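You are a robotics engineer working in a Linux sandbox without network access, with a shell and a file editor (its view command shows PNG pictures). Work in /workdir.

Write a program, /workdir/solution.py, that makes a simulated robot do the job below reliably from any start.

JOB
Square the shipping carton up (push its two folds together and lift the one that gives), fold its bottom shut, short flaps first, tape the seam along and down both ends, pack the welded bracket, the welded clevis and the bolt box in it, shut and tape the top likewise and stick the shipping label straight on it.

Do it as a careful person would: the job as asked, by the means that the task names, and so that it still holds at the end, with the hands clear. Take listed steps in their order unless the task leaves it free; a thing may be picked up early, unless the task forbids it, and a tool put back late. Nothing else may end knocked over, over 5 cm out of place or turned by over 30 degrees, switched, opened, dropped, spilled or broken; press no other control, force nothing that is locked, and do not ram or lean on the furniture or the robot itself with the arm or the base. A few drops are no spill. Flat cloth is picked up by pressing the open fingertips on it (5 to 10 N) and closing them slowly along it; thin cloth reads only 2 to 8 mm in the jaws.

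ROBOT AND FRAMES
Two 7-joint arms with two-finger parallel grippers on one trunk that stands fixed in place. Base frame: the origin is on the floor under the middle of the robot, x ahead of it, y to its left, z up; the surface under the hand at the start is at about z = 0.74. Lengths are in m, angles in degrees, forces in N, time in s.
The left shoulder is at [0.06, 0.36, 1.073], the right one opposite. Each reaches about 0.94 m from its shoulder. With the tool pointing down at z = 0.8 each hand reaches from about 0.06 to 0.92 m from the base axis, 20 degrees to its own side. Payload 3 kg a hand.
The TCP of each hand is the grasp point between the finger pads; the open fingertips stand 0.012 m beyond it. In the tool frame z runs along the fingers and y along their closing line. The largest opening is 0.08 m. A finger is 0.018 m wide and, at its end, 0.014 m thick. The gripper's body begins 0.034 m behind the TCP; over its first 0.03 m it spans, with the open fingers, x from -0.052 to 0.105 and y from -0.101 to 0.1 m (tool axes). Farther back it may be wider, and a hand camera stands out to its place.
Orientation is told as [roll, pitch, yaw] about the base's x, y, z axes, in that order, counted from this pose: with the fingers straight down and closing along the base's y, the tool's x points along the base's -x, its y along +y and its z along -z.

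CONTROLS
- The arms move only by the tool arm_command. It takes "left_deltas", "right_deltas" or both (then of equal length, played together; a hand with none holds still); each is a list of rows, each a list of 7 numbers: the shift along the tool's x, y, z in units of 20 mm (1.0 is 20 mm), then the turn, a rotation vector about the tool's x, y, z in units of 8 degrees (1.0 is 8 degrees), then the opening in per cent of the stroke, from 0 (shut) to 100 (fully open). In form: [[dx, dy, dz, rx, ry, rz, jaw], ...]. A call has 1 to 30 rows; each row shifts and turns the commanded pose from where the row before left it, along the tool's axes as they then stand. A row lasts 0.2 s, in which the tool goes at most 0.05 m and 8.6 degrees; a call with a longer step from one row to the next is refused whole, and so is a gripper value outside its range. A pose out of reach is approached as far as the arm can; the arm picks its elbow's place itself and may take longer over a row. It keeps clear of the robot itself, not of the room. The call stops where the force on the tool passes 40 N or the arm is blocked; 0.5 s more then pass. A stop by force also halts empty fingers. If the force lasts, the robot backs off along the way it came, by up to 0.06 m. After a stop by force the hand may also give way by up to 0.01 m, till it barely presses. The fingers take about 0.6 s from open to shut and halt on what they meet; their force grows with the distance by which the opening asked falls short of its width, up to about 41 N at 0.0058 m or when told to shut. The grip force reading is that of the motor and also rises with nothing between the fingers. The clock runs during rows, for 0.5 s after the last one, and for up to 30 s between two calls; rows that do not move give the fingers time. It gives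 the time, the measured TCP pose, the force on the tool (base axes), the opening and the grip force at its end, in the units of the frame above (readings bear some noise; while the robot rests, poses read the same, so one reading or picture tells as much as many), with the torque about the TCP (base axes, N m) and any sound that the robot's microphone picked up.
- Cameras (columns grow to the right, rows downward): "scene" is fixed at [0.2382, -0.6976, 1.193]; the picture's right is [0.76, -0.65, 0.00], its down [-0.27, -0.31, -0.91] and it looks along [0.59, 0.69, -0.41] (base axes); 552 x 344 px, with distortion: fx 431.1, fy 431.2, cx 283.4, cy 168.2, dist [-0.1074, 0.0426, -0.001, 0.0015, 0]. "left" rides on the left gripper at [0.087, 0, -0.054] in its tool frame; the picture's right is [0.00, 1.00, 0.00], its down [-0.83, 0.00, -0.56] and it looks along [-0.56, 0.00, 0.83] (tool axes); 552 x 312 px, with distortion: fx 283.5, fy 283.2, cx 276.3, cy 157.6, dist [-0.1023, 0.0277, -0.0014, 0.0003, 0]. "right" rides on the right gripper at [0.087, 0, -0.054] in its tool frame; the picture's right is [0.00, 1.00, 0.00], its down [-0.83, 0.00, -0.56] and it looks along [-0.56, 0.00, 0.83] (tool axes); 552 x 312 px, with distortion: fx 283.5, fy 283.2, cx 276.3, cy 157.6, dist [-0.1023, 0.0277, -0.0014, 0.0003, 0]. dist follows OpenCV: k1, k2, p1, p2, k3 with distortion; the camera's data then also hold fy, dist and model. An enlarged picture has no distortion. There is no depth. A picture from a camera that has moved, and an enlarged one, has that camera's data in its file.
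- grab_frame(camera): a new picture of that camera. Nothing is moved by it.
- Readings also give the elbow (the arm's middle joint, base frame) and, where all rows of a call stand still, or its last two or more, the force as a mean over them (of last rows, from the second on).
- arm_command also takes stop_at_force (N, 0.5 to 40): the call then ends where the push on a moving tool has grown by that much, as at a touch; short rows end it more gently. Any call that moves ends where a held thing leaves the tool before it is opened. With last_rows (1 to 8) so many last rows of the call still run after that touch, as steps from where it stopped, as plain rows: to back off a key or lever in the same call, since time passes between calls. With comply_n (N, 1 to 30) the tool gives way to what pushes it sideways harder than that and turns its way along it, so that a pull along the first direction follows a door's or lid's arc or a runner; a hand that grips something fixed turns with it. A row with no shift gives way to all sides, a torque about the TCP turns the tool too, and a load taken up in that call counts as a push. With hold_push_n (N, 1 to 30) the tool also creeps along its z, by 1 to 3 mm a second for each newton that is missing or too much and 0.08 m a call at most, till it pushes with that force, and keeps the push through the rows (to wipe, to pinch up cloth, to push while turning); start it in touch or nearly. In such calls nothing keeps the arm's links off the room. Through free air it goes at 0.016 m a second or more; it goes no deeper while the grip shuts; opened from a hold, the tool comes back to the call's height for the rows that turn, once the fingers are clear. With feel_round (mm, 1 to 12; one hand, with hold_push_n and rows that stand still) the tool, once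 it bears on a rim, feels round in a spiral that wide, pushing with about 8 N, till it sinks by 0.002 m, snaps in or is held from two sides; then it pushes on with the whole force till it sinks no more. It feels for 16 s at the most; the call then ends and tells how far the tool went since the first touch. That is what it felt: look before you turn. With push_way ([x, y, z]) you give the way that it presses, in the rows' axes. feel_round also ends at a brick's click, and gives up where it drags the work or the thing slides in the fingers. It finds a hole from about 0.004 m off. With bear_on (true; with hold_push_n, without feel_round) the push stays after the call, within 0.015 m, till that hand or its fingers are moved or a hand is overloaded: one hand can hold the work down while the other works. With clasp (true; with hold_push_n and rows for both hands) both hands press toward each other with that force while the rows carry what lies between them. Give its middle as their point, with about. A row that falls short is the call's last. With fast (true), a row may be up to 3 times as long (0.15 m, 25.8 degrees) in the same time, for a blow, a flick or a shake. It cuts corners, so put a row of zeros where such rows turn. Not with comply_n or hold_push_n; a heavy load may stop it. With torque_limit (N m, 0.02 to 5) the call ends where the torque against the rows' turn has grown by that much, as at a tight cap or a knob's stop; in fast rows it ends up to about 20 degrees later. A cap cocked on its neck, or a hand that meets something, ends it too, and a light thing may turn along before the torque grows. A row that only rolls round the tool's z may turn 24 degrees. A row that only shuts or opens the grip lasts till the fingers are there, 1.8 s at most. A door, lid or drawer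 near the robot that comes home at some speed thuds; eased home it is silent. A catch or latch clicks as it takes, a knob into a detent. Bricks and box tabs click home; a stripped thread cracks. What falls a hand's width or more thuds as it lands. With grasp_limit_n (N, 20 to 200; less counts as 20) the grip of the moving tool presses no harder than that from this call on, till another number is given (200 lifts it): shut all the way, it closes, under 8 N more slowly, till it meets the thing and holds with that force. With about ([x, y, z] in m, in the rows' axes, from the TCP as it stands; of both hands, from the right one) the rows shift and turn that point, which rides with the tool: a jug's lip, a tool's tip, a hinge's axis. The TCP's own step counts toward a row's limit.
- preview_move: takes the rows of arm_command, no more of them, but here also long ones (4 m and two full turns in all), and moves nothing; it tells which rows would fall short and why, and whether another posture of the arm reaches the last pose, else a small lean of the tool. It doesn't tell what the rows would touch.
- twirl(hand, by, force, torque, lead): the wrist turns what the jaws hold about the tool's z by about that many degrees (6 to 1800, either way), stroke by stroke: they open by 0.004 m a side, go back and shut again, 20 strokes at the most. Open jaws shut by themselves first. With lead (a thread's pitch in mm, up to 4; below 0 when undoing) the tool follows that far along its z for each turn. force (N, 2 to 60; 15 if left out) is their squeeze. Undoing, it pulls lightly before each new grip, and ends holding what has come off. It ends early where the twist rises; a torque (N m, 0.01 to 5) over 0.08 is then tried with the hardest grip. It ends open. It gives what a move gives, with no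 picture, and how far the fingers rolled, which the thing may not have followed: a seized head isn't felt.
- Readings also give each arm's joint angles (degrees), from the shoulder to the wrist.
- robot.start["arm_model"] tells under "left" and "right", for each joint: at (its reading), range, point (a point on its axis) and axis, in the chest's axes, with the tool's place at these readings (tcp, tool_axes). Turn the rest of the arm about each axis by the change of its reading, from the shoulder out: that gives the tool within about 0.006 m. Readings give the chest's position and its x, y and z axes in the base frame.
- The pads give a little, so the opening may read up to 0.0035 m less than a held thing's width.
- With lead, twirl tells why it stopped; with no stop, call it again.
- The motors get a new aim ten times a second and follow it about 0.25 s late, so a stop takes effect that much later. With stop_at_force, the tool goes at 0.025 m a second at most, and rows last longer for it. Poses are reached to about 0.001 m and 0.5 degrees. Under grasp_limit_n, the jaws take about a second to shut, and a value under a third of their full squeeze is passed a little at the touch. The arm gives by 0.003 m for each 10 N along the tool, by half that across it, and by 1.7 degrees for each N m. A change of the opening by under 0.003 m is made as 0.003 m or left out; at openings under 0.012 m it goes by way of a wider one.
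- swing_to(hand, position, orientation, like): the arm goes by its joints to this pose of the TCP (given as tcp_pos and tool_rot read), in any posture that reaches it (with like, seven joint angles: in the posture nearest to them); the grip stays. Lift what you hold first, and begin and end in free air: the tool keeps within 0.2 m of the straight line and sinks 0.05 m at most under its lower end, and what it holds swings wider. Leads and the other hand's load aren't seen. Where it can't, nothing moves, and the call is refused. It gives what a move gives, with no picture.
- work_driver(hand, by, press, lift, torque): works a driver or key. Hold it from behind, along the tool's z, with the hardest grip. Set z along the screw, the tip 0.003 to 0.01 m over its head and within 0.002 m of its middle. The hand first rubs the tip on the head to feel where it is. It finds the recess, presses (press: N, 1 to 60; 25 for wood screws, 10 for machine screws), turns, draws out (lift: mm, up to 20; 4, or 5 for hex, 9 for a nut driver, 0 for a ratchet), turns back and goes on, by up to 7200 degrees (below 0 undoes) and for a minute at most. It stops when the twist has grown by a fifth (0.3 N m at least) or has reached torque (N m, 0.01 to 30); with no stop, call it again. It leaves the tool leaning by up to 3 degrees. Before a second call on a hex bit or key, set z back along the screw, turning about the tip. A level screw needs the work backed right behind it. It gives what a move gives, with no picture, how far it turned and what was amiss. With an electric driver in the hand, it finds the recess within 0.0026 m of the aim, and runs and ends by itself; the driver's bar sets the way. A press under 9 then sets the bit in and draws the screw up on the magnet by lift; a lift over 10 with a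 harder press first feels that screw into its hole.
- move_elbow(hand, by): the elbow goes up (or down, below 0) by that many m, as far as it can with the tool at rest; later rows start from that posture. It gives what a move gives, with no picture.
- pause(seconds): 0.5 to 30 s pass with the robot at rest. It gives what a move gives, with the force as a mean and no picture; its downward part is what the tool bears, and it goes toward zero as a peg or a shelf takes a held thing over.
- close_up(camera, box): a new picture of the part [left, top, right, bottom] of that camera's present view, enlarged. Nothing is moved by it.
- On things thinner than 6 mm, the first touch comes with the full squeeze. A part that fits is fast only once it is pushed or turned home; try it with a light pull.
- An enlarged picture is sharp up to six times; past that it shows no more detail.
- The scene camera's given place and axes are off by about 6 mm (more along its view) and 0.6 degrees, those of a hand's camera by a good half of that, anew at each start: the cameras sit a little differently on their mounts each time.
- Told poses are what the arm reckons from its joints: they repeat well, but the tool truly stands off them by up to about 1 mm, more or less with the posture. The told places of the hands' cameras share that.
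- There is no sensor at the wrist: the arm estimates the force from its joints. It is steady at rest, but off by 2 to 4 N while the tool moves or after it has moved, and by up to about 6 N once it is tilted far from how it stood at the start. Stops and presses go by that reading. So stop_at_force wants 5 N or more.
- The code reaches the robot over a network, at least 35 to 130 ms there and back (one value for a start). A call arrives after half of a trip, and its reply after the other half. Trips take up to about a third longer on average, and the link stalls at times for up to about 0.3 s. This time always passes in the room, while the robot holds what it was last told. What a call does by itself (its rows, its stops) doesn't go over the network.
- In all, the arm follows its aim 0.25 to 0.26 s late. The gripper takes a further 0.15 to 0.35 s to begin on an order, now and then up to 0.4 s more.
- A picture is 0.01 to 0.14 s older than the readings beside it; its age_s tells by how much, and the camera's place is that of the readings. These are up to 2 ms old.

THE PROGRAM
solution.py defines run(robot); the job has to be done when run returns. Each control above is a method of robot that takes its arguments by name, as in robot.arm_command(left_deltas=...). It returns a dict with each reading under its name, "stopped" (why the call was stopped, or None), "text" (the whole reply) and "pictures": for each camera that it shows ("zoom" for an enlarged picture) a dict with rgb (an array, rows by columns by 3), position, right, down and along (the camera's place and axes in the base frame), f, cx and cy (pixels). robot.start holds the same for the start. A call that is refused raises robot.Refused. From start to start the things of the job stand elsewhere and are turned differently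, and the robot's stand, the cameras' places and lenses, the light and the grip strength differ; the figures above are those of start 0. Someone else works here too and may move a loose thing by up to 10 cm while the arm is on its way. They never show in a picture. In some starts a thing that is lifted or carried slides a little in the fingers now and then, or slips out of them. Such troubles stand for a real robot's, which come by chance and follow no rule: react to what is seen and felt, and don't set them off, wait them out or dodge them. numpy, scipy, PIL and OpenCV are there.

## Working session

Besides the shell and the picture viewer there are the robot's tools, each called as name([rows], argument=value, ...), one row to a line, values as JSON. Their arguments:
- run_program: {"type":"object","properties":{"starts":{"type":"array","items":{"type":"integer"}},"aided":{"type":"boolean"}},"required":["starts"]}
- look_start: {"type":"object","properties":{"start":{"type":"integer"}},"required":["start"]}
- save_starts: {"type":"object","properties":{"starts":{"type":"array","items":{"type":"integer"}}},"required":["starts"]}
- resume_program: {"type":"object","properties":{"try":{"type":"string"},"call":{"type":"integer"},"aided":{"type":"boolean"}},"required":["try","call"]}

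Start 0 reads:
time_s: 0.0
left_tcp_pos: [0.6229, 0.2678, 1.0078]
left_tool_rot: [0.0, 0.1, 0.0]
left_force: [0.0, 0.0, 0.0]
left_ft_torque: [0.0, 0.0, 0.0]
left_width: 0.08
left_gripper_force: 0.1
left_joint angles: [5.2, 7.7, 4.2, 118.5, -0.7, 53.9, 9.8]
left_elbow: [0.183, 0.3431, 1.375]
right_tcp_pos: [0.6248, -0.2279, 1.0302]
right_tool_rot: [0.0, 0.0, 0.0]
right_force: [0.0, 0.0, 0.0]
right_ft_torque: [0.0, 0.0, 0.0]
right_width: 0.08
right_gripper_force: 0.1
right_joint angles: [8.6, 7.7, 4.8, 115.0, -0.8, 57.4, 13.7]
right_elbow: [0.182, -0.335, 1.3753]
chest position: [0.0001, 0.0, 1.0731]
chest axes: [[1.0, 0.0004, 0.0], [-0.0004, 1.0, 0.0], [0.0, 0.0, 1.0]]
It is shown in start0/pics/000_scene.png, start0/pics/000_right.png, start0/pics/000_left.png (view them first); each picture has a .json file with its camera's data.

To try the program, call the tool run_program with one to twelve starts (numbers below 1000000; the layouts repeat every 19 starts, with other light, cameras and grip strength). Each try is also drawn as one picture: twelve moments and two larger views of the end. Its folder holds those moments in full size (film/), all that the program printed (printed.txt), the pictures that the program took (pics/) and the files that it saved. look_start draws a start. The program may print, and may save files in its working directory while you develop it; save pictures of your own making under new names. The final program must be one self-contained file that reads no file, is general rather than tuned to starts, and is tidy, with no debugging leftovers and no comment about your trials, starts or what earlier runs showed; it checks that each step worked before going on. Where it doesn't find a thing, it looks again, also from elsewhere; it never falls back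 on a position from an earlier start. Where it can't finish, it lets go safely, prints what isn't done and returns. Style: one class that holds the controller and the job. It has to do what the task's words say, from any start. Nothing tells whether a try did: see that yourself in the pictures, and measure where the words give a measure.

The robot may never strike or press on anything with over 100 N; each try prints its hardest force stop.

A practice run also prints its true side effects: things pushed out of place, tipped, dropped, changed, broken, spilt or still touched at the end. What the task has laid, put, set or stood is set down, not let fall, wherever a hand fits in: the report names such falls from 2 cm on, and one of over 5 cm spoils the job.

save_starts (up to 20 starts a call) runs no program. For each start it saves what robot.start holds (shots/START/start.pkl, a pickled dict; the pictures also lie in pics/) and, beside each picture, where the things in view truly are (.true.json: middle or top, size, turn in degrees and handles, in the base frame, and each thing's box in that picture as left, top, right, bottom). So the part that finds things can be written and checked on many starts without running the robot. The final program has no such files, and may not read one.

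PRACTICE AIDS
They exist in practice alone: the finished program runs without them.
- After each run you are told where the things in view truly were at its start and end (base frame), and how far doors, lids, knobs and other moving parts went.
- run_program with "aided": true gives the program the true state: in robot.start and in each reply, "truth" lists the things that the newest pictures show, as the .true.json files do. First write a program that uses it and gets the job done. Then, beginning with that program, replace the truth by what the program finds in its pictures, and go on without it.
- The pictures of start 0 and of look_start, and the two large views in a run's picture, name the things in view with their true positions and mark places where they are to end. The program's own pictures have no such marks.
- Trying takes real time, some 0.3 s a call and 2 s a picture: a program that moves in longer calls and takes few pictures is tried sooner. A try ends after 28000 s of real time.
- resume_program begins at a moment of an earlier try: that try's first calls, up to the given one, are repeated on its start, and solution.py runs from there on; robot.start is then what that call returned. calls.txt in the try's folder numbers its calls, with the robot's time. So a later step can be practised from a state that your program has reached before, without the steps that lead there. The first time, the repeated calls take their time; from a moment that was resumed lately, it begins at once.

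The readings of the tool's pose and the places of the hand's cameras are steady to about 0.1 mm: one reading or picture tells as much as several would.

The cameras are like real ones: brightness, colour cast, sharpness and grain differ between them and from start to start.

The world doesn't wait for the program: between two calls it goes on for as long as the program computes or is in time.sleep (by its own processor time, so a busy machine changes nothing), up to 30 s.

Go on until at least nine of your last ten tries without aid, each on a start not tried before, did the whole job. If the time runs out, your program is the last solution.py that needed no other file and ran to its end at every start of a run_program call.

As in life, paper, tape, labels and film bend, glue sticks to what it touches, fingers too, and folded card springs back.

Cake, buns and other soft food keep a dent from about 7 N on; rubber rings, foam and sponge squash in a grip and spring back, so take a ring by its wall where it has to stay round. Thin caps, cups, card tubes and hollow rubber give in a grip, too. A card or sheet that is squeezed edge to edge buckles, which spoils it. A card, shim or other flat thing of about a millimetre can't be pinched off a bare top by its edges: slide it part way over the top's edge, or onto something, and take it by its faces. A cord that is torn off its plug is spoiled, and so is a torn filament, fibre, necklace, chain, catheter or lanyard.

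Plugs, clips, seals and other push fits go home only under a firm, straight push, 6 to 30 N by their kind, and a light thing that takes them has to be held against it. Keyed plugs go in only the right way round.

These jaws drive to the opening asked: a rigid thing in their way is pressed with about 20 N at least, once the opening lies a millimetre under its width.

```bash
cd /workdir; ls -laR . | head -50; nproc; free -g; python3 -V; pip list 2>/dev/null | head -50
```

```text
.:
total 16
drwxr-xr-x  4 agent agent 4096 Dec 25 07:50 .
drwxr-xr-x 22 root  root  4096 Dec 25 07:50 ..
drwxr-xr-x  2 agent agent 4096 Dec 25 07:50 pics
drwxr-xr-x  3 agent agent 4096 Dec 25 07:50 start0

./pics:
total 8
drwxr-xr-x 2 agent agent 4096 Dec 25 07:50 .
drwxr-xr-x 4 agent agent 4096 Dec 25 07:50 ..

./start0:
total 12
drwxr-xr-x 3 agent agent 4096 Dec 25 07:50 .
drwxr-xr-x 4 agent agent 4096 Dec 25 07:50 ..
drwxr-xr-x 2 agent agent 4096 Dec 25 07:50 pics

./start0/pics:
total 796
drwxr-xr-x 2 agent agent   4096 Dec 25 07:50 .
drwxr-xr-x 3 agent agent   4096 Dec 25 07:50 ..
-rw-r--r-- 1 agent agent    273 Jan  1  1970 000_left.json
-rw-r--r-- 1 agent agent 223009 Jan  1  1970 000_left.png
-rw-r--r-- 1 agent agent    275 Jan  1  1970 000_right.json
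-rw-r--r-- 1 agent agent 266798 Jan  1  1970 000_right.png
-rw-r--r-- 1 agent agent    276 Jan  1  1970 000_scene.json
-rw-r--r-- 1 agent agent 298264 Jan  1  1970 000_scene.png
2
               total        used        free      shared  buff/cache   available
Mem:               3           0           3           0           0           3
Swap:              0           0           0
Python 3.13.15
```

View /workdir/start0/pics/000_scene.png

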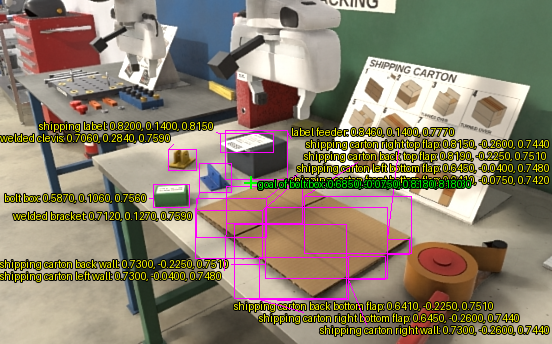

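View /workdir/start0/pics/000_right.png

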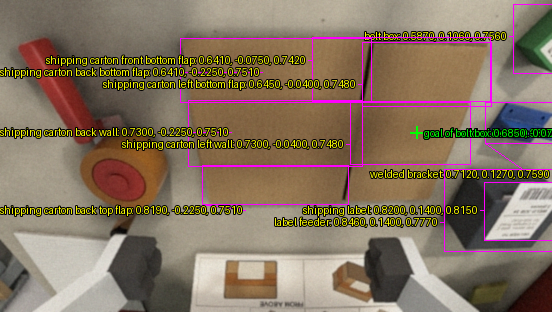

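View /workdir/start0/pics/000_left.png

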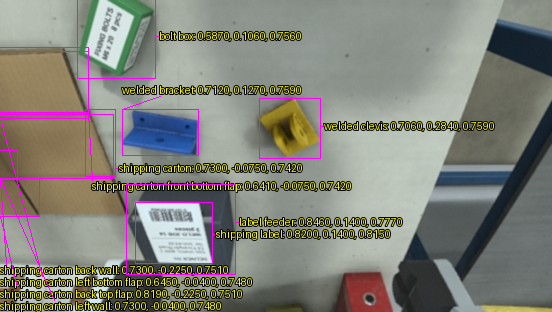

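save_starts(starts=[0,1,2,3,4,5,6,7,8,9,10,11,12,13,14,15,16,17,18])

```text
shots/0: start.pkl, pics/000_scene.true.json, pics/000_right.true.json, pics/000_left.true.json
shots/1: start.pkl, pics/000_scene.true.json, pics/000_right.true.json, pics/000_left.true.json
shots/2: start.pkl, pics/000_scene.true.json, pics/000_right.true.json, pics/000_left.true.json
shots/3: start.pkl, pics/000_scene.true.json, pics/000_right.true.json, pics/000_left.true.json
shots/4: start.pkl, pics/000_scene.true.json, pics/000_right.true.json, pics/000_left.true.json
shots/5: start.pkl, pics/000_scene.true.json, pics/000_right.true.json, pics/000_left.true.json
shots/6: start.pkl, pics/000_scene.true.json, pics/000_right.true.json, pics/000_left.true.json
shots/7: start.pkl, pics/000_scene.true.json, pics/000_right.true.json, pics/000_left.true.json
shots/8: start.pkl, pics/000_scene.true.json, pics/000_right.true.json, pics/000_left.true.json
shots/9: start.pkl, pics/000_scene.true.json, pics/000_right.true.json, pics/000_left.true.json
shots/10: start.pkl, pics/000_scene.true.json, pics/000_right.true.json, pics/000_left.true.json
shots/11: start.pkl, pics/000_scene.true.json, pics/000_right.true.json, pics/000_left.true.json
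shots/12: start.pkl, pics/000_scene.true.json, pics/000_right.true.json, pics/000_left.true.json
shots/13: start.pkl, pics/000_scene.true.json, pics/000_right.true.json, pics/000_left.true.json
shots/14: start.pkl, pics/000_scene.true.json, pics/000_right.true.json, pics/000_left.true.json
shots/15: start.pkl, pics/000_scene.true.json, pics/000_right.true.json, pics/000_left.true.json
shots/16: start.pkl, pics/000_scene.true.json, pics/000_right.true.json, pics/000_left.true.json
shots/17: start.pkl, pics/000_scene.true.json, pics/000_right.true.json, pics/000_left.true.json
shots/18: start.pkl, pics/000_scene.true.json, pics/000_right.true.json, pics/000_left.true.json
```

```bash
cd /workdir; cat start0/pics/*.json; python3 -c "import numpy, scipy, cv2, PIL; print(numpy.__version__, scipy.__version__, cv2.__version__, PIL.__version__)"; python3 -c "import matplotlib" ; python3 -c "import mujoco"; which gcc g++ cc
```

```text
{"position": [0.5364, 0.2682, 1.0607], "right": [0.002, 1.0, 0.0006], "down": [0.8279, -0.002, 0.5608], "along": [0.5608, -0.0006, -0.8279], "f": 283.5, "cx": 276.3, "cy": 157.6, "fy": 283.2, "dist": [-0.1023, 0.0277, -0.0014, 0.0003, 0], "model": "radial", "age_s": 0.083}{"position": [0.5383, -0.2276, 1.083], "right": [0.0014, 1.0, -0.0004], "down": [0.8271, -0.001, 0.5621], "along": [0.5621, -0.0011, -0.8271], "f": 283.5, "cx": 276.3, "cy": 157.6, "fy": 283.2, "dist": [-0.1023, 0.0277, -0.0014, 0.0003, 0], "model": "radial", "age_s": 0.093}{"position": [0.2382, -0.6976, 1.193], "right": [0.7611, -0.6486, 0.0], "down": [-0.2666, -0.3129, -0.9116], "along": [0.5913, 0.6938, -0.4111], "f": 431.1, "cx": 283.4, "cy": 168.2, "fy": 431.2, "dist": [-0.1074, 0.0426, -0.001, 0.0015, 0], "model": "radial", "age_s": 0.094}2.3.5 1.16.1 4.12.0 12.3.0Traceback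 (most recent call last):
  File "<string>", line 1, in <module>
    import matplotlib
ModuleNotFoundError: No module named 'matplotlib'
which: no gcc in (/usr/local/sbin:/usr/local/bin:/usr/sbin:/usr/bin:/sbin:/bin)
which: no g++ in (/usr/local/sbin:/usr/local/bin:/usr/sbin:/usr/bin:/sbin:/bin)
which: no cc in (/usr/local/sbin:/usr/local/bin:/usr/sbin:/usr/bin:/sbin:/bin)
```

```bash
cd /workdir; ls shots/0 shots/0/pics; python3 -c "
import json
for c in ['scene','right','left']:
    d=json.load(open(f'shots/0/pics/000_{c}.true.json'))
    print(c)
    if isinstance(d,list):
        for t in d: print(t)
    else:
        print(json.dumps(d)[:8000])
"; python3 -c "
import pickle
d=pickle.load(open('shots/0/start.pkl','rb'))
for k,v in d.items():
    if k=='pictures':
        for c,p in v.items(): print(c,{a:(b.shape if hasattr(b,'shape') else b) for a,b in p.items()})
    else: print(k,repr(v))
"
```

```text
shots/0:
pics
start.pkl

shots/0/pics:
000_left.json
000_left.png
000_left.true.json
000_right.json
000_right.png
000_right.true.json
000_scene.json
000_scene.png
000_scene.true.json
scene
{"time_s": 0.0, "things": [{"name": "shipping carton", "centre": [0.73, -0.075, 0.742], "size": [0.22, 0.101, 0.004], "yaw": -90.0, "tilt": 0, "foot_top_z": [0.74, 0.743]}, {"name": "welded bracket", "centre": [0.712, 0.127, 0.759], "size": [0.08, 0.05, 0.038], "yaw": -101.0, "tilt": 0, "foot_top_z": [0.74, 0.778], "box": [199, 163, 231, 192]}, {"name": "shipping carton inside", "top": [0.685, -0.075, 0.818], "size": [0.208, 0.138], "yaw": -90.0}, {"name": "welded clevis", "centre": [0.706, 0.284, 0.759], "size": [0.066, 0.048, 0.039], "yaw": 32.0, "tilt": 0, "foot_top_z": [0.74, 0.779], "box": [168, 149, 196, 170]}, {"name": "bolt box", "centre": [0.587, 0.106, 0.756], "size": [0.07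, 0.045, 0.032], "yaw": 147.0, "tilt": 0, "foot_top_z": [0.74, 0.772], "box": [153, 184, 189, 207]}, {"name": "shipping label", "centre": [0.82, 0.14, 0.815], "size": [0.076, 0.114, 0.0], "yaw": -90.0, "tilt": 0, "foot_top_z": [0.814, 0.816], "box": [220, 133, 273, 152]}, {"name": "shipping carton back bottom flap", "centre": [0.641, -0.225, 0.751], "handles": [[0.612, -0.26, 0.751]], "moves": "turns", "axis": [0.0, -1.0, 0.0], "pivot": [0.679, -0.225, 0.751], "now": 0.0, "shut_open": [90.0, 0.0], "box": [234, 224, 346, 298]}, {"name": "shipping carton right bottom flap", "centre": [0.645, -0.26, 0.744], "handles": [[0.615, -0.236, 0.744]], "moves": "turns", "axis": [0.0, 1.0, -0.03], "pivot": [0.683, -0.26, 0.744], "now": -0.0, "shut_open": [90.0, 0.0], "box": [259, 257, 348, 299]}, {"name": "shipping carton back wall", "centre": [0.73, -0.225, 0.751], "moves": "turns", "axis": [-1.0, 0.0, 0.0], "pivot": [0.73, -0.335, 0.749], "now": 178.0, "shut_open": [90.0, 0.0], "box": [265, 207, 387, 278]}, {"name": "shipping carton right wall", "centre": [0.73, -0.26, 0.744], "moves": "turns", "axis": [-1.0, 0.0, 0.0], "pivot": [0.73, -0.185, 0.743], "now": 2.0, "shut_open": [90.0, 0.0], "box": [348, 256, 385, 279]}, {"name": "shipping carton front bottom flap", "centre": [0.641, -0.075, 0.742], "handles": [[0.611, -0.039, 0.742]], "moves": "turns", "axis": [0.0, 1.0, 0.0], "pivot": [0.679, -0.075, 0.742], "now": 0.0, "shut_open": [90.0, 0.0], "box": [195, 210, 262, 258]}, {"name": "shipping carton left bottom flap", "centre": [0.645, -0.04, 0.748], "handles": [[0.615, -0.064, 0.749]], "moves": "turns", "axis": [0.0, -1.0, 0.03], "pivot": [0.683, -0.04, 0.748], "now": 0.0, "shut_open": [90.0, 0.0], "box": [196, 198, 266, 237]}, {"name": "shipping carton back top flap", "centre": [0.819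, -0.225, 0.751], "handles": [[0.849, -0.225, 0.751]], "moves": "turns", "axis": [0.0, 1.0, 0.0], "pivot": [0.781, -0.225, 0.751], "now": 0.0, "shut_open": [90.0, 0.0], "box": [304, 196, 411, 253]}, {"name": "shipping carton right top flap", "centre": [0.815, -0.26, 0.744], "handles": [[0.845, -0.26, 0.744]], "moves": "turns", "axis": [0.0, -1.0, 0.03], "pivot": [0.777, -0.26, 0.744], "now": -0.0, "shut_open": [90.0, 0.0], "box": [387, 239, 409, 254]}, {"name": "label feeder", "centre": [0.846, 0.14, 0.777], "size": [0.12, 0.118, 0.075], "yaw": -90.0, "tilt": 0, "foot_top_z": [0.74, 0.815], "box": [225, 130, 287, 179]}, {"name": "shipping carton left wall", "centre": [0.73, -0.04, 0.748], "moves": "turns", "axis": [-1.0, 0.0, 0.0], "pivot": [0.73, -0.115, 0.749], "now": 2.0, "shut_open": [90.0, 0.0], "box": [226, 186, 302, 223]}]}
right
{"time_s": 0.0, "things": [{"name": "shipping carton", "centre": [0.73, -0.075, 0.742], "size": [0.22, 0.101, 0.004], "yaw": -90.0, "tilt": 0, "foot_top_z": [0.74, 0.743]}, {"name": "welded bracket", "centre": [0.712, 0.127, 0.759], "size": [0.08, 0.05, 0.038], "yaw": -101.0, "tilt": 0, "foot_top_z": [0.74, 0.778], "box": [485, 102, 557, 143]}, {"name": "shipping carton inside", "top": [0.685, -0.075, 0.818], "size": [0.208, 0.138], "yaw": -90.0}, {"name": "welded clevis", "centre": [0.706, 0.284, 0.759], "size": [0.066, 0.048, 0.039], "yaw": 32.0, "tilt": 0, "foot_top_z": [0.74, 0.779]}, {"name": "bolt box", "centre": [0.587, 0.106, 0.756], "size": [0.07, 0.045, 0.032], "yaw": 147.0, "tilt": 0, "foot_top_z": [0.74, 0.772], "box": [513, 4, 556, 73]}, {"name": "shipping label", "centre": [0.82, 0.14, 0.815], "size": [0.076, 0.114, 0.0], "yaw": -90.0, "tilt": 0, "foot_top_z": [0.814, 0.816], "box": [484, 182, 557, 240]}, {"name": "shipping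 carton back bottom flap", "centre": [0.641, -0.225, 0.751], "handles": [[0.612, -0.26, 0.751]], "moves": "turns", "axis": [0.0, -1.0, 0.0], "pivot": [0.679, -0.225, 0.751], "now": 0.0, "shut_open": [90.0, 0.0], "box": [180, 38, 371, 102]}, {"name": "shipping carton right bottom flap", "centre": [0.645, -0.26, 0.744], "handles": [[0.615, -0.236, 0.744]], "moves": "turns", "axis": [0.0, 1.0, -0.03], "pivot": [0.683, -0.26, 0.744], "now": -0.0, "shut_open": [90.0, 0.0]}, {"name": "shipping carton back wall", "centre": [0.73, -0.225, 0.751], "moves": "turns", "axis": [-1.0, 0.0, 0.0], "pivot": [0.73, -0.335, 0.749], "now": 178.0, "shut_open": [90.0, 0.0], "box": [188, 100, 362, 166]}, {"name": "shipping carton right wall", "centre": [0.73, -0.26, 0.744], "moves": "turns", "axis": [-1.0, 0.0, 0.0], "pivot": [0.73, -0.185, 0.743], "now": 2.0, "shut_open": [90.0, 0.0]}, {"name": "shipping carton front bottom flap", "centre": [0.641, -0.075, 0.742], "handles": [[0.611, -0.039, 0.742]], "moves": "turns", "axis": [0.0, 1.0, 0.0], "pivot": [0.679, -0.075, 0.742], "now": 0.0, "shut_open": [90.0, 0.0], "box": [312, 37, 490, 101]}, {"name": "shipping carton left bottom flap", "centre": [0.645, -0.04, 0.748], "handles": [[0.615, -0.064, 0.749]], "moves": "turns", "axis": [0.0, -1.0, 0.03], "pivot": [0.683, -0.04, 0.748], "now": 0.0, "shut_open": [90.0, 0.0], "box": [362, 42, 491, 106]}, {"name": "shipping carton back top flap", "centre": [0.819, -0.225, 0.751], "handles": [[0.849, -0.225, 0.751]], "moves": "turns", "axis": [0.0, 1.0, 0.0], "pivot": [0.781, -0.225, 0.751], "now": 0.0, "shut_open": [90.0, 0.0], "box": [202, 165, 348, 204]}, {"name": "shipping carton right top flap", "centre": [0.815, -0.26, 0.744], "handles": [[0.845, -0.26, 0.744]], "moves": "turns", "axis": [0.0, -1.0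, 0.03], "pivot": [0.777, -0.26, 0.744], "now": -0.0, "shut_open": [90.0, 0.0]}, {"name": "label feeder", "centre": [0.846, 0.14, 0.777], "size": [0.12, 0.118, 0.075], "yaw": -90.0, "tilt": 0, "foot_top_z": [0.74, 0.815], "box": [444, 169, 557, 251]}, {"name": "shipping carton left wall", "centre": [0.73, -0.04, 0.748], "moves": "turns", "axis": [-1.0, 0.0, 0.0], "pivot": [0.73, -0.115, 0.749], "now": 2.0, "shut_open": [90.0, 0.0], "box": [350, 102, 470, 164]}]}
left
{"time_s": 0.0, "things": [{"name": "shipping carton", "centre": [0.73, -0.075, 0.742], "size": [0.22, 0.101, 0.004], "yaw": -90.0, "tilt": 0, "foot_top_z": [0.74, 0.743], "box": [85, 109, 115, 176]}, {"name": "welded bracket", "centre": [0.712, 0.127, 0.759], "size": [0.08, 0.05, 0.038], "yaw": -101.0, "tilt": 0, "foot_top_z": [0.74, 0.778], "box": [122, 109, 198, 155]}, {"name": "shipping carton inside", "top": [0.685, -0.075, 0.818], "size": [0.208, 0.138], "yaw": -90.0}, {"name": "welded clevis", "centre": [0.706, 0.284, 0.759], "size": [0.066, 0.048, 0.039], "yaw": 32.0, "tilt": 0, "foot_top_z": [0.74, 0.779], "box": [259, 98, 320, 158]}, {"name": "bolt box", "centre": [0.587, 0.106, 0.756], "size": [0.07, 0.045, 0.032], "yaw": 147.0, "tilt": 0, "foot_top_z": [0.74, 0.772], "box": [77, -8, 155, 78]}, {"name": "shipping label", "centre": [0.82, 0.14, 0.815], "size": [0.076, 0.114, 0.0], "yaw": -90.0, "tilt": 0, "foot_top_z": [0.814, 0.816], "box": [135, 202, 212, 263]}, {"name": "shipping carton back bottom flap", "centre": [0.641, -0.225, 0.751], "handles": [[0.612, -0.26, 0.751]], "moves": "turns", "axis": [0.0, -1.0, 0.0], "pivot": [0.679, -0.225, 0.751], "now": 0.0, "shut_open": [90.0, 0.0]}, {"name": "shipping carton right bottom flap", "centre": [0.645, -0.26, 0.744], "handles": [[0.615, -0.236, 0.744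]], "moves": "turns", "axis": [0.0, 1.0, -0.03], "pivot": [0.683, -0.26, 0.744], "now": -0.0, "shut_open": [90.0, 0.0]}, {"name": "shipping carton back wall", "centre": [0.73, -0.225, 0.751], "moves": "turns", "axis": [-1.0, 0.0, 0.0], "pivot": [0.73, -0.335, 0.749], "now": 178.0, "shut_open": [90.0, 0.0], "box": [-4, 150, 17, 179]}, {"name": "shipping carton right wall", "centre": [0.73, -0.26, 0.744], "moves": "turns", "axis": [-1.0, 0.0, 0.0], "pivot": [0.73, -0.185, 0.743], "now": 2.0, "shut_open": [90.0, 0.0]}, {"name": "shipping carton front bottom flap", "centre": [0.641, -0.075, 0.742], "handles": [[0.611, -0.039, 0.742]], "moves": "turns", "axis": [0.0, 1.0, 0.0], "pivot": [0.679, -0.075, 0.742], "now": 0.0, "shut_open": [90.0, 0.0], "box": [-4, 47, 88, 112]}, {"name": "shipping carton left bottom flap", "centre": [0.645, -0.04, 0.748], "handles": [[0.615, -0.064, 0.749]], "moves": "turns", "axis": [0.0, -1.0, 0.03], "pivot": [0.683, -0.04, 0.748], "now": 0.0, "shut_open": [90.0, 0.0], "box": [-4, 51, 88, 118]}, {"name": "shipping carton back top flap", "centre": [0.819, -0.225, 0.751], "handles": [[0.849, -0.225, 0.751]], "moves": "turns", "axis": [0.0, 1.0, 0.0], "pivot": [0.781, -0.225, 0.751], "now": 0.0, "shut_open": [90.0, 0.0], "box": [-4, 178, 39, 216]}, {"name": "shipping carton right top flap", "centre": [0.815, -0.26, 0.744], "handles": [[0.845, -0.26, 0.744]], "moves": "turns", "axis": [0.0, -1.0, 0.03], "pivot": [0.777, -0.26, 0.744], "now": -0.0, "shut_open": [90.0, 0.0]}, {"name": "label feeder", "centre": [0.846, 0.14, 0.777], "size": [0.12, 0.118, 0.075], "yaw": -90.0, "tilt": 0, "foot_top_z": [0.74, 0.815], "box": [126, 184, 235, 274]}, {"name": "shipping carton left wall", "centre": [0.73, -0.04, 0.748], "moves": "turns", "axis": [-1.0, 0.0, 0.0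], "pivot": [0.73, -0.115, 0.749], "now": 2.0, "shut_open": [90.0, 0.0], "box": [-4, 114, 113, 178]}]}
stopped None
text 'time_s: 0.0\nleft_tcp_pos: [0.6229, 0.2678, 1.0078]\nleft_tool_rot: [0.0, 0.1, 0.0]\nleft_force: [0.0, 0.0, 0.0]\nleft_ft_torque: [0.0, 0.0, 0.0]\nleft_width: 0.08\nleft_gripper_force: 0.1\nleft_joint angles: [5.2, 7.7, 4.2, 118.5, -0.7, 53.9, 9.8]\nleft_elbow: [0.183, 0.3431, 1.375]\nright_tcp_pos: [0.6248, -0.2279, 1.0302]\nright_tool_rot: [0.0, 0.0, 0.0]\nright_force: [0.0, 0.0, 0.0]\nright_ft_torque: [0.0, 0.0, 0.0]\nright_width: 0.08\nright_gripper_force: 0.1\nright_joint angles: [8.6, 7.7, 4.8, 115.0, -0.8, 57.4, 13.7]\nright_elbow: [0.182, -0.335, 1.3753]\nchest position: [0.0001, 0.0, 1.0731]\nchest axes: [[1.0, 0.0004, 0.0], [-0.0004, 1.0, 0.0], [0.0, 0.0, 1.0]]'
time_s 0.0
left_tcp_pos [0.6229, 0.2678, 1.0078]
left_tool_rot [0.0, 0.1, 0.0]
left_force [0.0, 0.0, 0.0]
left_ft_torque [0.0, 0.0, 0.0]
left_width 0.08
left_gripper_force 0.1
left_joint angles [5.2, 7.7, 4.2, 118.5, -0.7, 53.9, 9.8]
left_elbow [0.183, 0.3431, 1.375]
right_tcp_pos [0.6248, -0.2279, 1.0302]
right_tool_rot [0.0, 0.0, 0.0]
right_force [0.0, 0.0, 0.0]
right_ft_torque [0.0, 0.0, 0.0]
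right_width 0.08
right_gripper_force 0.1
right_joint angles [8.6, 7.7, 4.8, 115.0, -0.8, 57.4, 13.7]
right_elbow [0.182, -0.335, 1.3753]
chest position [0.0001, 0.0, 1.0731]
chest axes [[1.0, 0.0004, 0.0], [-0.0004, 1.0, 0.0], [0.0, 0.0, 1.0]]
scene {'position': (3,), 'right': (3,), 'down': (3,), 'along': (3,), 'f': 431.1, 'cx': 283.4, 'cy': 168.2, 'fy': 431.2, 'dist': (5,), 'model': 'radial', 'age_s': 0.094, 'rgb': (344, 552, 3)}
right {'position': (3,), 'right': (3,), 'down': (3,), 'along': (3,), 'f': 283.5, 'cx': 276.3, 'cy': 157.6, 'fy': 283.2, 'dist': (5,), 'model': 'radial', 'age_s': 0.093, 'rgb': (312, 552, 3)}
left {'position': (3,), 'right': (3,), 'down': (3,), 'along': (3,), 'f': 283.5, 'cx': 276.3, 'cy': 157.6, 'fy': 283.2, 'dist': (5,), 'model': 'radial', 'age_s': 0.083, 'rgb': (312, 552, 3)}
arm_model {'left': {'at': [5.21, 7.73, 4.22, 118.51, -0.72, 53.89, 9.77], 'range': [[-164.0, 164.0], [-99.0, 99.0], [-164.0, 164.0], [6.0, 174.0], [-164.0, 164.0], [-33.0, 179.0], [-209.0, 119.0]], 'point': [[0.06, 0.36, 0.0], [0.06, 0.36, 0.0], [0.1023, 0.3561, 0.3131], [0.1829, 0.3427, 0.3021], [0.5364, 0.2826, 0.1418], [0.5364, 0.2826, 0.1418], [0.623, 0.2676, 0.0346]], 'axis': [[0.0, 0.0, -1.0], [0.0909, 0.9959, 0.0], [-0.1339, 0.0122, -0.9909], [0.1633, 0.9865, -0.0099], [-0.7951, 0.1375, 0.5907], [0.1706, 0.9853, 0.0003], [0.0016, -0.0005, 1.0]], 'slides': [False, False, False, False, False, False, False], 'tcp': [0.6228, 0.2677, -0.0654], 'tool_axes': [[-1.0, 0.001, 0.0016], [0.001, 1.0, 0.0005], [-0.0016, 0.0005, -1.0]]}, 'right': {'at': [8.56, 7.74, 4.75, 114.96, -0.77, 57.36, 13.72], 'range': [[-164.0, 164.0], [-99.0, 99.0], [-164.0, 164.0], [6.0, 174.0], [-164.0, 164.0], [-33.0, 179.0], [-209.0, 119.0]], 'point': [[0.06, -0.36, 0.0], [0.06, -0.36, 0.0], [0.1021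, -0.3537, 0.3131], [0.1816, -0.3348, 0.3021], [0.5392, -0.2488, 0.1642], [0.5392, -0.2488, 0.1642], [0.6247, -0.228, 0.0572]], 'axis': [[0.0, 0.0, 1.0], [-0.1489, 0.9889, 0.0], [0.1332, 0.0201, 0.9909], [-0.2296, 0.9732, 0.0112], [0.8179, 0.1991, -0.5398], [-0.2367, 0.9716, -0.0001], [-0.0004, -0.0003, -1.0]], 'slides': [False, False, False, False, False, False, False], 'tcp': [0.6246, -0.2281, -0.0428], 'tool_axes': [[-1.0, 0.0005, 0.0004], [0.0005, 1.0, -0.0003], [-0.0004, -0.0003, -1.0]]}}
```

View /workdir/shots/0/pics/000_scene.png

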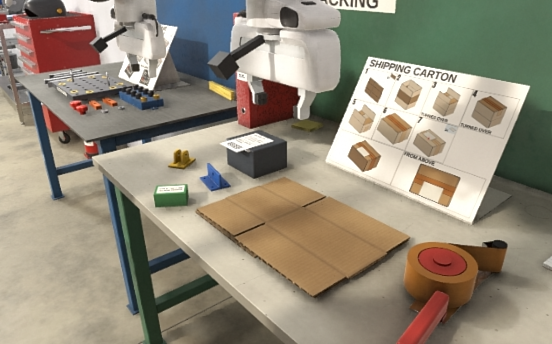

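```bash
cd /workdir; mkdir -p dev out; cat > dev/sheet.py <<'E'
import sys
from PIL import Image, ImageDraw
def sheet(files,out,cols=3,scale=1.0,labels=None):
    ims=[Image.open(f).convert('RGB') for f in files]
    w=max(i.width for i in ims); h=max(i.height for i in ims)
    w2,h2=int(w*scale),int(h*scale)
    rows=(len(ims)+cols-1)//cols
    S=Image.new('RGB',(w2*cols,h2*rows))
    for k,i in enumerate(ims):
        s=min(w2/i.width,h2/i.height)
        i=i.resize((int(i.width*s),int(i.height*s)),Image.LANCZOS)
        d=ImageDraw.Draw(i); t=labels[k] if labels else '/'.join(files[k].split('/')[-3:])
        d.rectangle([0,0,6*len(t)+4,12],fill=(0,0,0)); d.text((2,0),t,fill=(255,255,0))
        S.paste(i,((k%cols)*w2,(k//cols)*h2))
    S.save(out)
if __name__=='__main__':
    sheet(sys.argv[4:],sys.argv[1],int(sys.argv[2]),float(sys.argv[3]))
E
python3 dev/sheet.py out/a.png 3 1 $(for i in 1 2 3 4 5 6 7 8 9; do echo shots/$i/pics/000_scene.png; done)
python3 dev/sheet.py out/b.png 3 1 $(for i in 10 11 12 13 14 15 16 17 18; do echo shots/$i/pics/000_scene.png; done)
python3 - <<'E'
import json,pickle
for s in range(19):
    T={}
    for c in ['scene','right','left']:
        for t in json.load(open(f'shots/{s}/pics/000_{c}.true.json'))['things']: T[t['name']]=t
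    d=pickle.load(open(f'shots/{s}/start.pkl','rb'))
    o=f"{s:2d} "
    for n in ['shipping carton','shipping carton inside','welded bracket','welded clevis','bolt box','shipping label','label feeder']:
        t=T.get(n)
        if t: 
            c=t.get('centre',t.get('top'))
            o+=f"{n.split()[-1][:4]}({c[0]:.3f},{c[1]:.3f},{c[2]:.3f},{t['yaw']:.0f}) "
    print(o)
    print('    ',[n for n in T if not n.startswith('shipping carton') and n not in ['welded bracket','welded clevis','bolt box','shipping label','label feeder']], T['shipping carton']['size'],d['left_tcp_pos'],d['right_tcp_pos'],d['chest position'],d['pictures']['scene']['position'])
E
```

```text
 0 cart(0.730,-0.075,0.742,-90) insi(0.685,-0.075,0.818,-90) brac(0.712,0.127,0.759,-101) clev(0.706,0.284,0.759,32) box(0.587,0.106,0.756,147) labe(0.820,0.140,0.815,-90) feed(0.846,0.140,0.777,-90) 
     [] [0.22, 0.101, 0.004] [0.6229, 0.2678, 1.0078] [0.6248, -0.2279, 1.0302] [0.0001, 0.0, 1.0731] [ 0.2382 -0.6976  1.193 ]
 1 cart(0.743,-0.088,0.742,-95) insi(0.699,-0.083,0.818,-95) brac(0.848,0.288,0.759,-32) clev(0.751,0.363,0.759,-174) box(0.693,0.172,0.756,154) labe(0.893,0.136,0.815,-80) 
     [] [0.22, 0.101, 0.004] [0.5633, 0.267, 1.0819] [0.5211, -0.1246, 1.0448] [-0.0001, 0.0, 1.073] [0.215  0.775  1.0561]
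 2 cart(0.779,-0.292,0.742,-101) insi(0.735,-0.284,0.818,-101) brac(0.726,-0.062,0.759,-101) clev(0.606,0.076,0.759,-38) box(0.615,-0.074,0.756,27) labe(0.820,-0.060,0.815,-90) feed(0.846,-0.060,0.777,-90) 
     [] [0.22, 0.101, 0.004] [0.6665, 0.1229, 1.0108] [0.4175, -0.3184, 1.0556] [0.0001, 0.0001, 1.0729] [0.2027 0.4389 1.204 ]
 3 cart(0.730,-0.175,0.742,-90) insi(0.685,-0.175,0.818,-90) brac(0.704,-0.008,0.759,169) clev(0.646,0.166,0.759,1) box(0.571,0.069,0.756,-69) labe(0.820,0.040,0.815,-90) 
     [] [0.22, 0.101, 0.004] [0.5303, 0.2216, 1.0789] [0.4405, -0.2669, 1.0788] [0.0, -0.0, 1.073] [ 0.2294 -0.8073  1.1506]
 4 cart(0.697,-0.172,0.742,-73) insi(0.654,-0.185,0.818,-73) brac(0.654,0.191,0.759,-88) clev(0.767,0.252,0.759,-128) box(0.582,0.013,0.756,-92) labe(0.743,0.062,0.815,-118) feed(0.766,0.050,0.777,-118) 
     [] [0.22, 0.101, 0.004] [0.5571, 0.1372, 1.0304] [0.5006, -0.311, 1.001] [-0.0002, 0.0002, 1.0732] [ 0.3427 -0.9134  1.0476]
 5 cart(0.713,-0.323,0.742,-73) insi(0.670,-0.336,0.818,-73) brac(0.687,-0.113,0.759,-3) clev(0.780,0.083,0.759,149) box(0.718,-0.015,0.756,123) labe(0.852,-0.087,0.815,-106) 
     [] [0.22, 0.101, 0.004] [0.48, 0.068, 1.0187] [0.4557, -0.2982, 1.0524] [0.0, -0.0, 1.073] [ 0.2054 -0.8949  1.0934]
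 6 cart(0.675,-0.211,0.742,-101) insi(0.631,-0.202,0.818,-101) brac(0.672,0.165,0.759,-119) clev(0.675,-0.002,0.759,35) box(0.816,0.178,0.756,114) labe(0.830,-0.020,0.815,-109) feed(0.854,-0.028,0.777,-109) 
     [] [0.22, 0.101, 0.004] [0.6124, 0.1515, 0.9978] [0.4527, -0.3001, 0.9794] [-0.0001, -0.0, 1.073] [ 0.5117 -0.4179  1.8176]
 7 cart(0.695,-0.197,0.742,-79) insi(0.652,-0.205,0.818,-79) brac(0.691,0.170,0.759,160) clev(0.806,0.173,0.759,-112) box(0.676,0.048,0.756,170) labe(0.764,0.011,0.815,-89) 
     [] [0.22, 0.101, 0.004] [0.5007, 0.1574, 1.067] [0.4761, -0.2592, 1.0004] [-0.0001, -0.0, 1.0729] [ 0.4118 -0.8359  1.2424]
 8 cart(0.722,-0.087,0.742,-84) insi(0.678,-0.092,0.818,-84) brac(0.773,0.327,0.759,53) clev(0.590,0.060,0.759,172) box(0.649,0.181,0.756,-57) labe(0.803,0.145,0.815,-124) feed(0.825,0.131,0.777,-124) 
     [] [0.22, 0.101, 0.004] [0.6425, 0.2769, 1.0721] [0.6161, -0.1713, 1.0355] [0.0, -0.0001, 1.0731] [0.1041 0.6587 1.1153]
 9 cart(0.730,-0.225,0.742,-90) insi(0.685,-0.225,0.818,-90) brac(0.693,-0.057,0.759,-128) clev(0.646,0.134,0.759,-104) box(0.768,0.122,0.756,112) labe(0.820,-0.010,0.815,-90) feed(0.846,-0.010,0.777,-90) 
     [] [0.22, 0.101, 0.004] [0.6236, 0.1313, 1.0194] [0.4537, -0.2657, 1.0634] [0.0, -0.0001, 1.073] [ 0.1885 -0.775   1.265 ]
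10 cart(0.767,-0.165,0.742,-101) insi(0.723,-0.156,0.818,-101) brac(0.672,0.054,0.759,148) clev(0.577,0.120,0.759,-111) box(0.811,0.175,0.756,39) labe(0.820,0.040,0.815,-90) feed(0.846,0.040,0.777,-90) 
     [] [0.22, 0.101, 0.004] [0.5808, 0.2551, 0.9851] [0.5234, -0.3074, 1.0712] [0.0, 0.0002, 1.073] [ 0.2074 -0.754   1.1705]
11 cart(0.738,-0.197,0.742,-110) insi(0.697,-0.182,0.818,-110) brac(0.693,0.002,0.759,-113) clev(0.763,0.276,0.759,50) box(0.689,0.154,0.756,-27) labe(0.851,0.047,0.815,-93) feed(0.877,0.046,0.777,-93) 
     [] [0.22, 0.101, 0.004] [0.6308, 0.1674, 1.0295] [0.4817, -0.3043, 0.9792] [0.0001, 0.0, 1.0728] [0.2678 0.6466 1.1237]
12 cart(0.780,-0.225,0.742,-90) insi(0.735,-0.225,0.818,-90) brac(0.704,-0.079,0.759,-180) clev(0.716,0.167,0.759,44) box(0.774,0.029,0.756,-138) labe(0.870,-0.010,0.815,-90) feed(0.896,-0.010,0.777,-90) 
     ['red tape gun'] [0.22, 0.101, 0.004] [0.6468, 0.1371, 1.0772] [0.5614, -0.4017, 1.0072] [0.0, -0.0001, 1.0729] [0.1555 0.4626 1.1825]
13 cart(0.713,-0.200,0.742,-62) insi(0.674,-0.221,0.818,-62) brac(0.622,0.031,0.759,-163) clev(0.607,0.265,0.759,123) box(0.594,0.161,0.756,81) labe(0.778,0.054,0.815,-60) feed(0.800,0.067,0.777,-60) 
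     [] [0.22, 0.101, 0.004] [0.5344, 0.1837, 1.0609] [0.5658, -0.2585, 1.0189] [-0.0002, 0.0001, 1.0729] [ 0.2703 -0.7778  1.2591]
14 cart(0.730,-0.175,0.742,-90) insi(0.685,-0.175,0.818,-90) brac(0.719,0.241,0.759,88) clev(0.661,0.150,0.759,22) box(0.608,0.006,0.756,144) labe(0.820,0.040,0.815,-90) feed(0.846,0.040,0.777,-90) 
     [] [0.22, 0.101, 0.004] [0.6394, 0.153, 1.0824] [0.4514, -0.2441, 1.0738] [-0.0001, -0.0, 1.0731] [ 0.1043 -0.7068  1.1388]
15 cart(0.694,-0.212,0.742,-58) insi(0.657,-0.236,0.818,-58) brac(0.615,0.070,0.759,7) clev(0.659,-0.015,0.759,-131) box(0.833,0.200,0.756,26) labe(0.793,0.022,0.815,-75) feed(0.818,0.029,0.777,-75) 
     [] [0.22, 0.101, 0.004] [0.5956, 0.1716, 1.0361] [0.4876, -0.309, 1.0159] [0.0001, 0.0002, 1.0729] [ 0.2348 -0.804   1.1367]
16 cart(0.730,-0.225,0.742,-90) insi(0.685,-0.225,0.818,-90) brac(0.730,0.077,0.759,176) clev(0.765,0.165,0.759,121) box(0.585,0.034,0.756,146) labe(0.820,-0.010,0.815,-90) 
     [] [0.22, 0.101, 0.004] [0.5303, 0.135, 1.0736] [0.5239, -0.3085, 1.0851] [0.0002, -0.0001, 1.0731] [ 0.215  -0.859   1.1054]
17 cart(0.669,-0.227,0.742,-54) insi(0.633,-0.253,0.818,-54) brac(0.828,0.159,0.759,144) clev(0.702,0.040,0.759,2) box(0.612,-0.038,0.756,111) labe(0.870,-0.042,0.815,-87) 
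     ['red tape gun'] [0.22, 0.101, 0.004] [0.518, 0.0898, 1.046] [0.5304, -0.4103, 0.9961] [-0.0001, 0.0, 1.0731] [-0.1352 -1.0555  1.1186]
18 cart(0.730,-0.275,0.742,-90) insi(0.686,-0.275,0.818,-90) brac(0.638,-0.130,0.759,-179) clev(0.626,0.086,0.759,-176) box(0.709,-0.048,0.756,-74) labe(0.820,-0.060,0.815,-90) feed(0.846,-0.060,0.777,-90) 
     ['red tape gun'] [0.22, 0.101, 0.004] [0.6619, 0.1084, 1.0341] [0.5333, -0.4014, 1.025] [0.0001, -0.0002, 1.0729] [0.2148 0.4612 1.1877]
```

View /workdir/out/a.png

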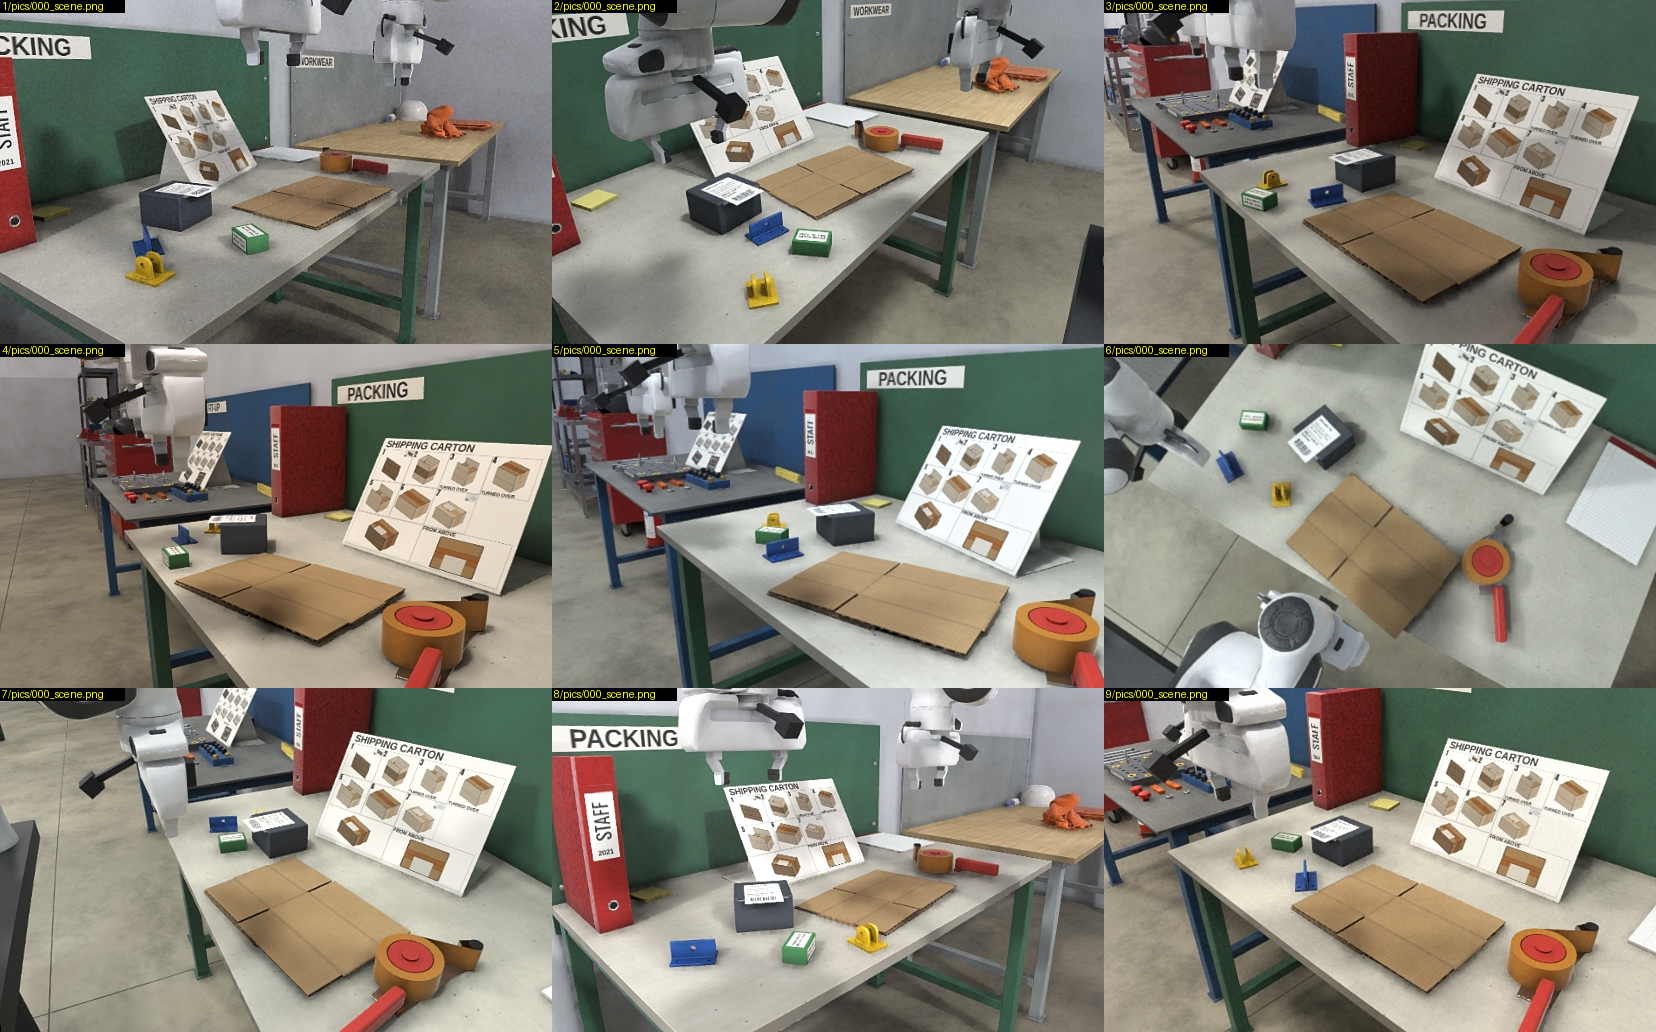

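View /workdir/out/b.png

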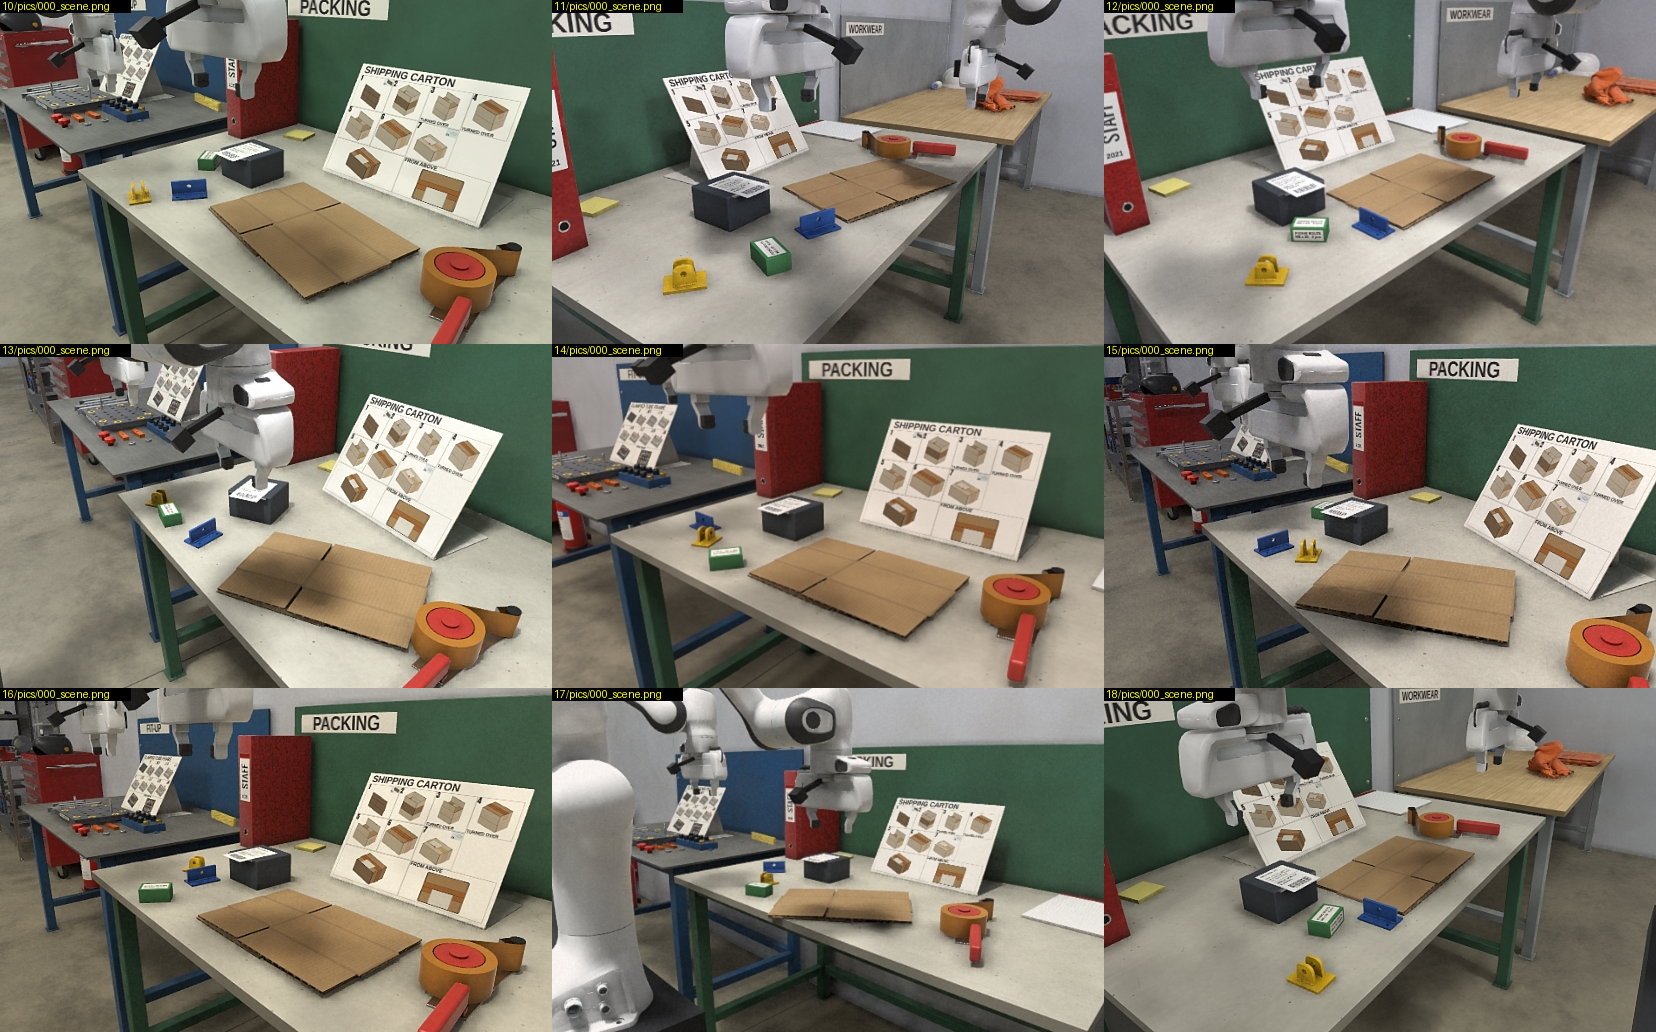

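```bash
cd /workdir; cat > solution.py <<'E'
import numpy as np, pickle
from PIL import Image
from scipy.spatial.transform import Rotation as Rot
R0=np.diag([-1.,1,-1])
def rpy(r): return Rot.from_euler('xyz',r,degrees=True).as_matrix()@R0
class J:
    def __init__(s,robot): s.r=robot; s.s=robot.start
    def pose(s,h): return np.array(s.s[h+'_tcp_pos']),rpy(s.s[h+'_tool_rot'])
    def go(s,h,p,R,jaw=100):
        p0,Ra=s.pose(h); p=np.array(p)
        rv=Rot.from_matrix(Ra.T@R).as_rotvec()
        n=int(max(1,np.ceil(np.linalg.norm(p-p0)/.04),np.ceil(np.degrees(np.linalg.norm(rv))/8)))
        rows=[];Rc=Ra
        for i in range(n):
            rows.append([*(Rc.T@(p-p0)/n/.02),*(np.degrees(rv)/n/8),jaw])
            Rc=Rc@Rot.from_rotvec(rv/n).as_matrix()
        s.s=s.r.arm_command(**{h+'_deltas':[[float(v) for v in r] for r in rows]})
        print(s.s['text']); print(list(s.s.keys()), list(s.s.get('pictures',{}).keys()))
    def zoom(s,cam,box,name):
        r=s.r.close_up(camera=cam,box=box)
        print(r['text'], {k:(v.shape if hasattr(v,'shape') and v.ndim>1 else v) for k,v in r['pictures']['zoom'].items()})
        Image.fromarray(r['pictures']['zoom']['rgb']).save(name+'.png')
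    def pic(s,cam,name):
        r=s.r.grab_frame(camera=cam)
        Image.fromarray(r['pictures'][cam]['rgb']).save(name+'.png')
def run(robot):
    j=J(robot)
    j.zoom('scene',[320,50,540,230],'z_card')
    j.zoom('scene',[380,225,530,344],'z_gun')
    j.zoom('scene',[140,120,300,220],'z_items')
    j.go('right',[0.80,-0.2,0.98],rpy([0,-35,0]))
    j.pic('right','p_card')
    j.zoom('right',[130,0,420,200],'z_card2')
    j.go('right',[0.70,-0.47,0.93],rpy([0,25,0]))
    j.pic('right','p_gun')
    j.zoom('right',[150,0,400,240],'z_gun2')
    j.go('right',[0.66,-0.33,0.86],rpy([-30,0,0]))
    j.pic('right','p_gun3')
    j.go('right',[0.62,-0.42,0.86],rpy([0,-20,0]))
    j.pic('right','p_gun4')
    j.zoom('right',[100,0,400,240],'z_gun4')
    j.go('left',[0.70,0.14,0.90],rpy([0,-10,0]))
    j.pic('left','p_feed')
E
```

```text
(no output)
```

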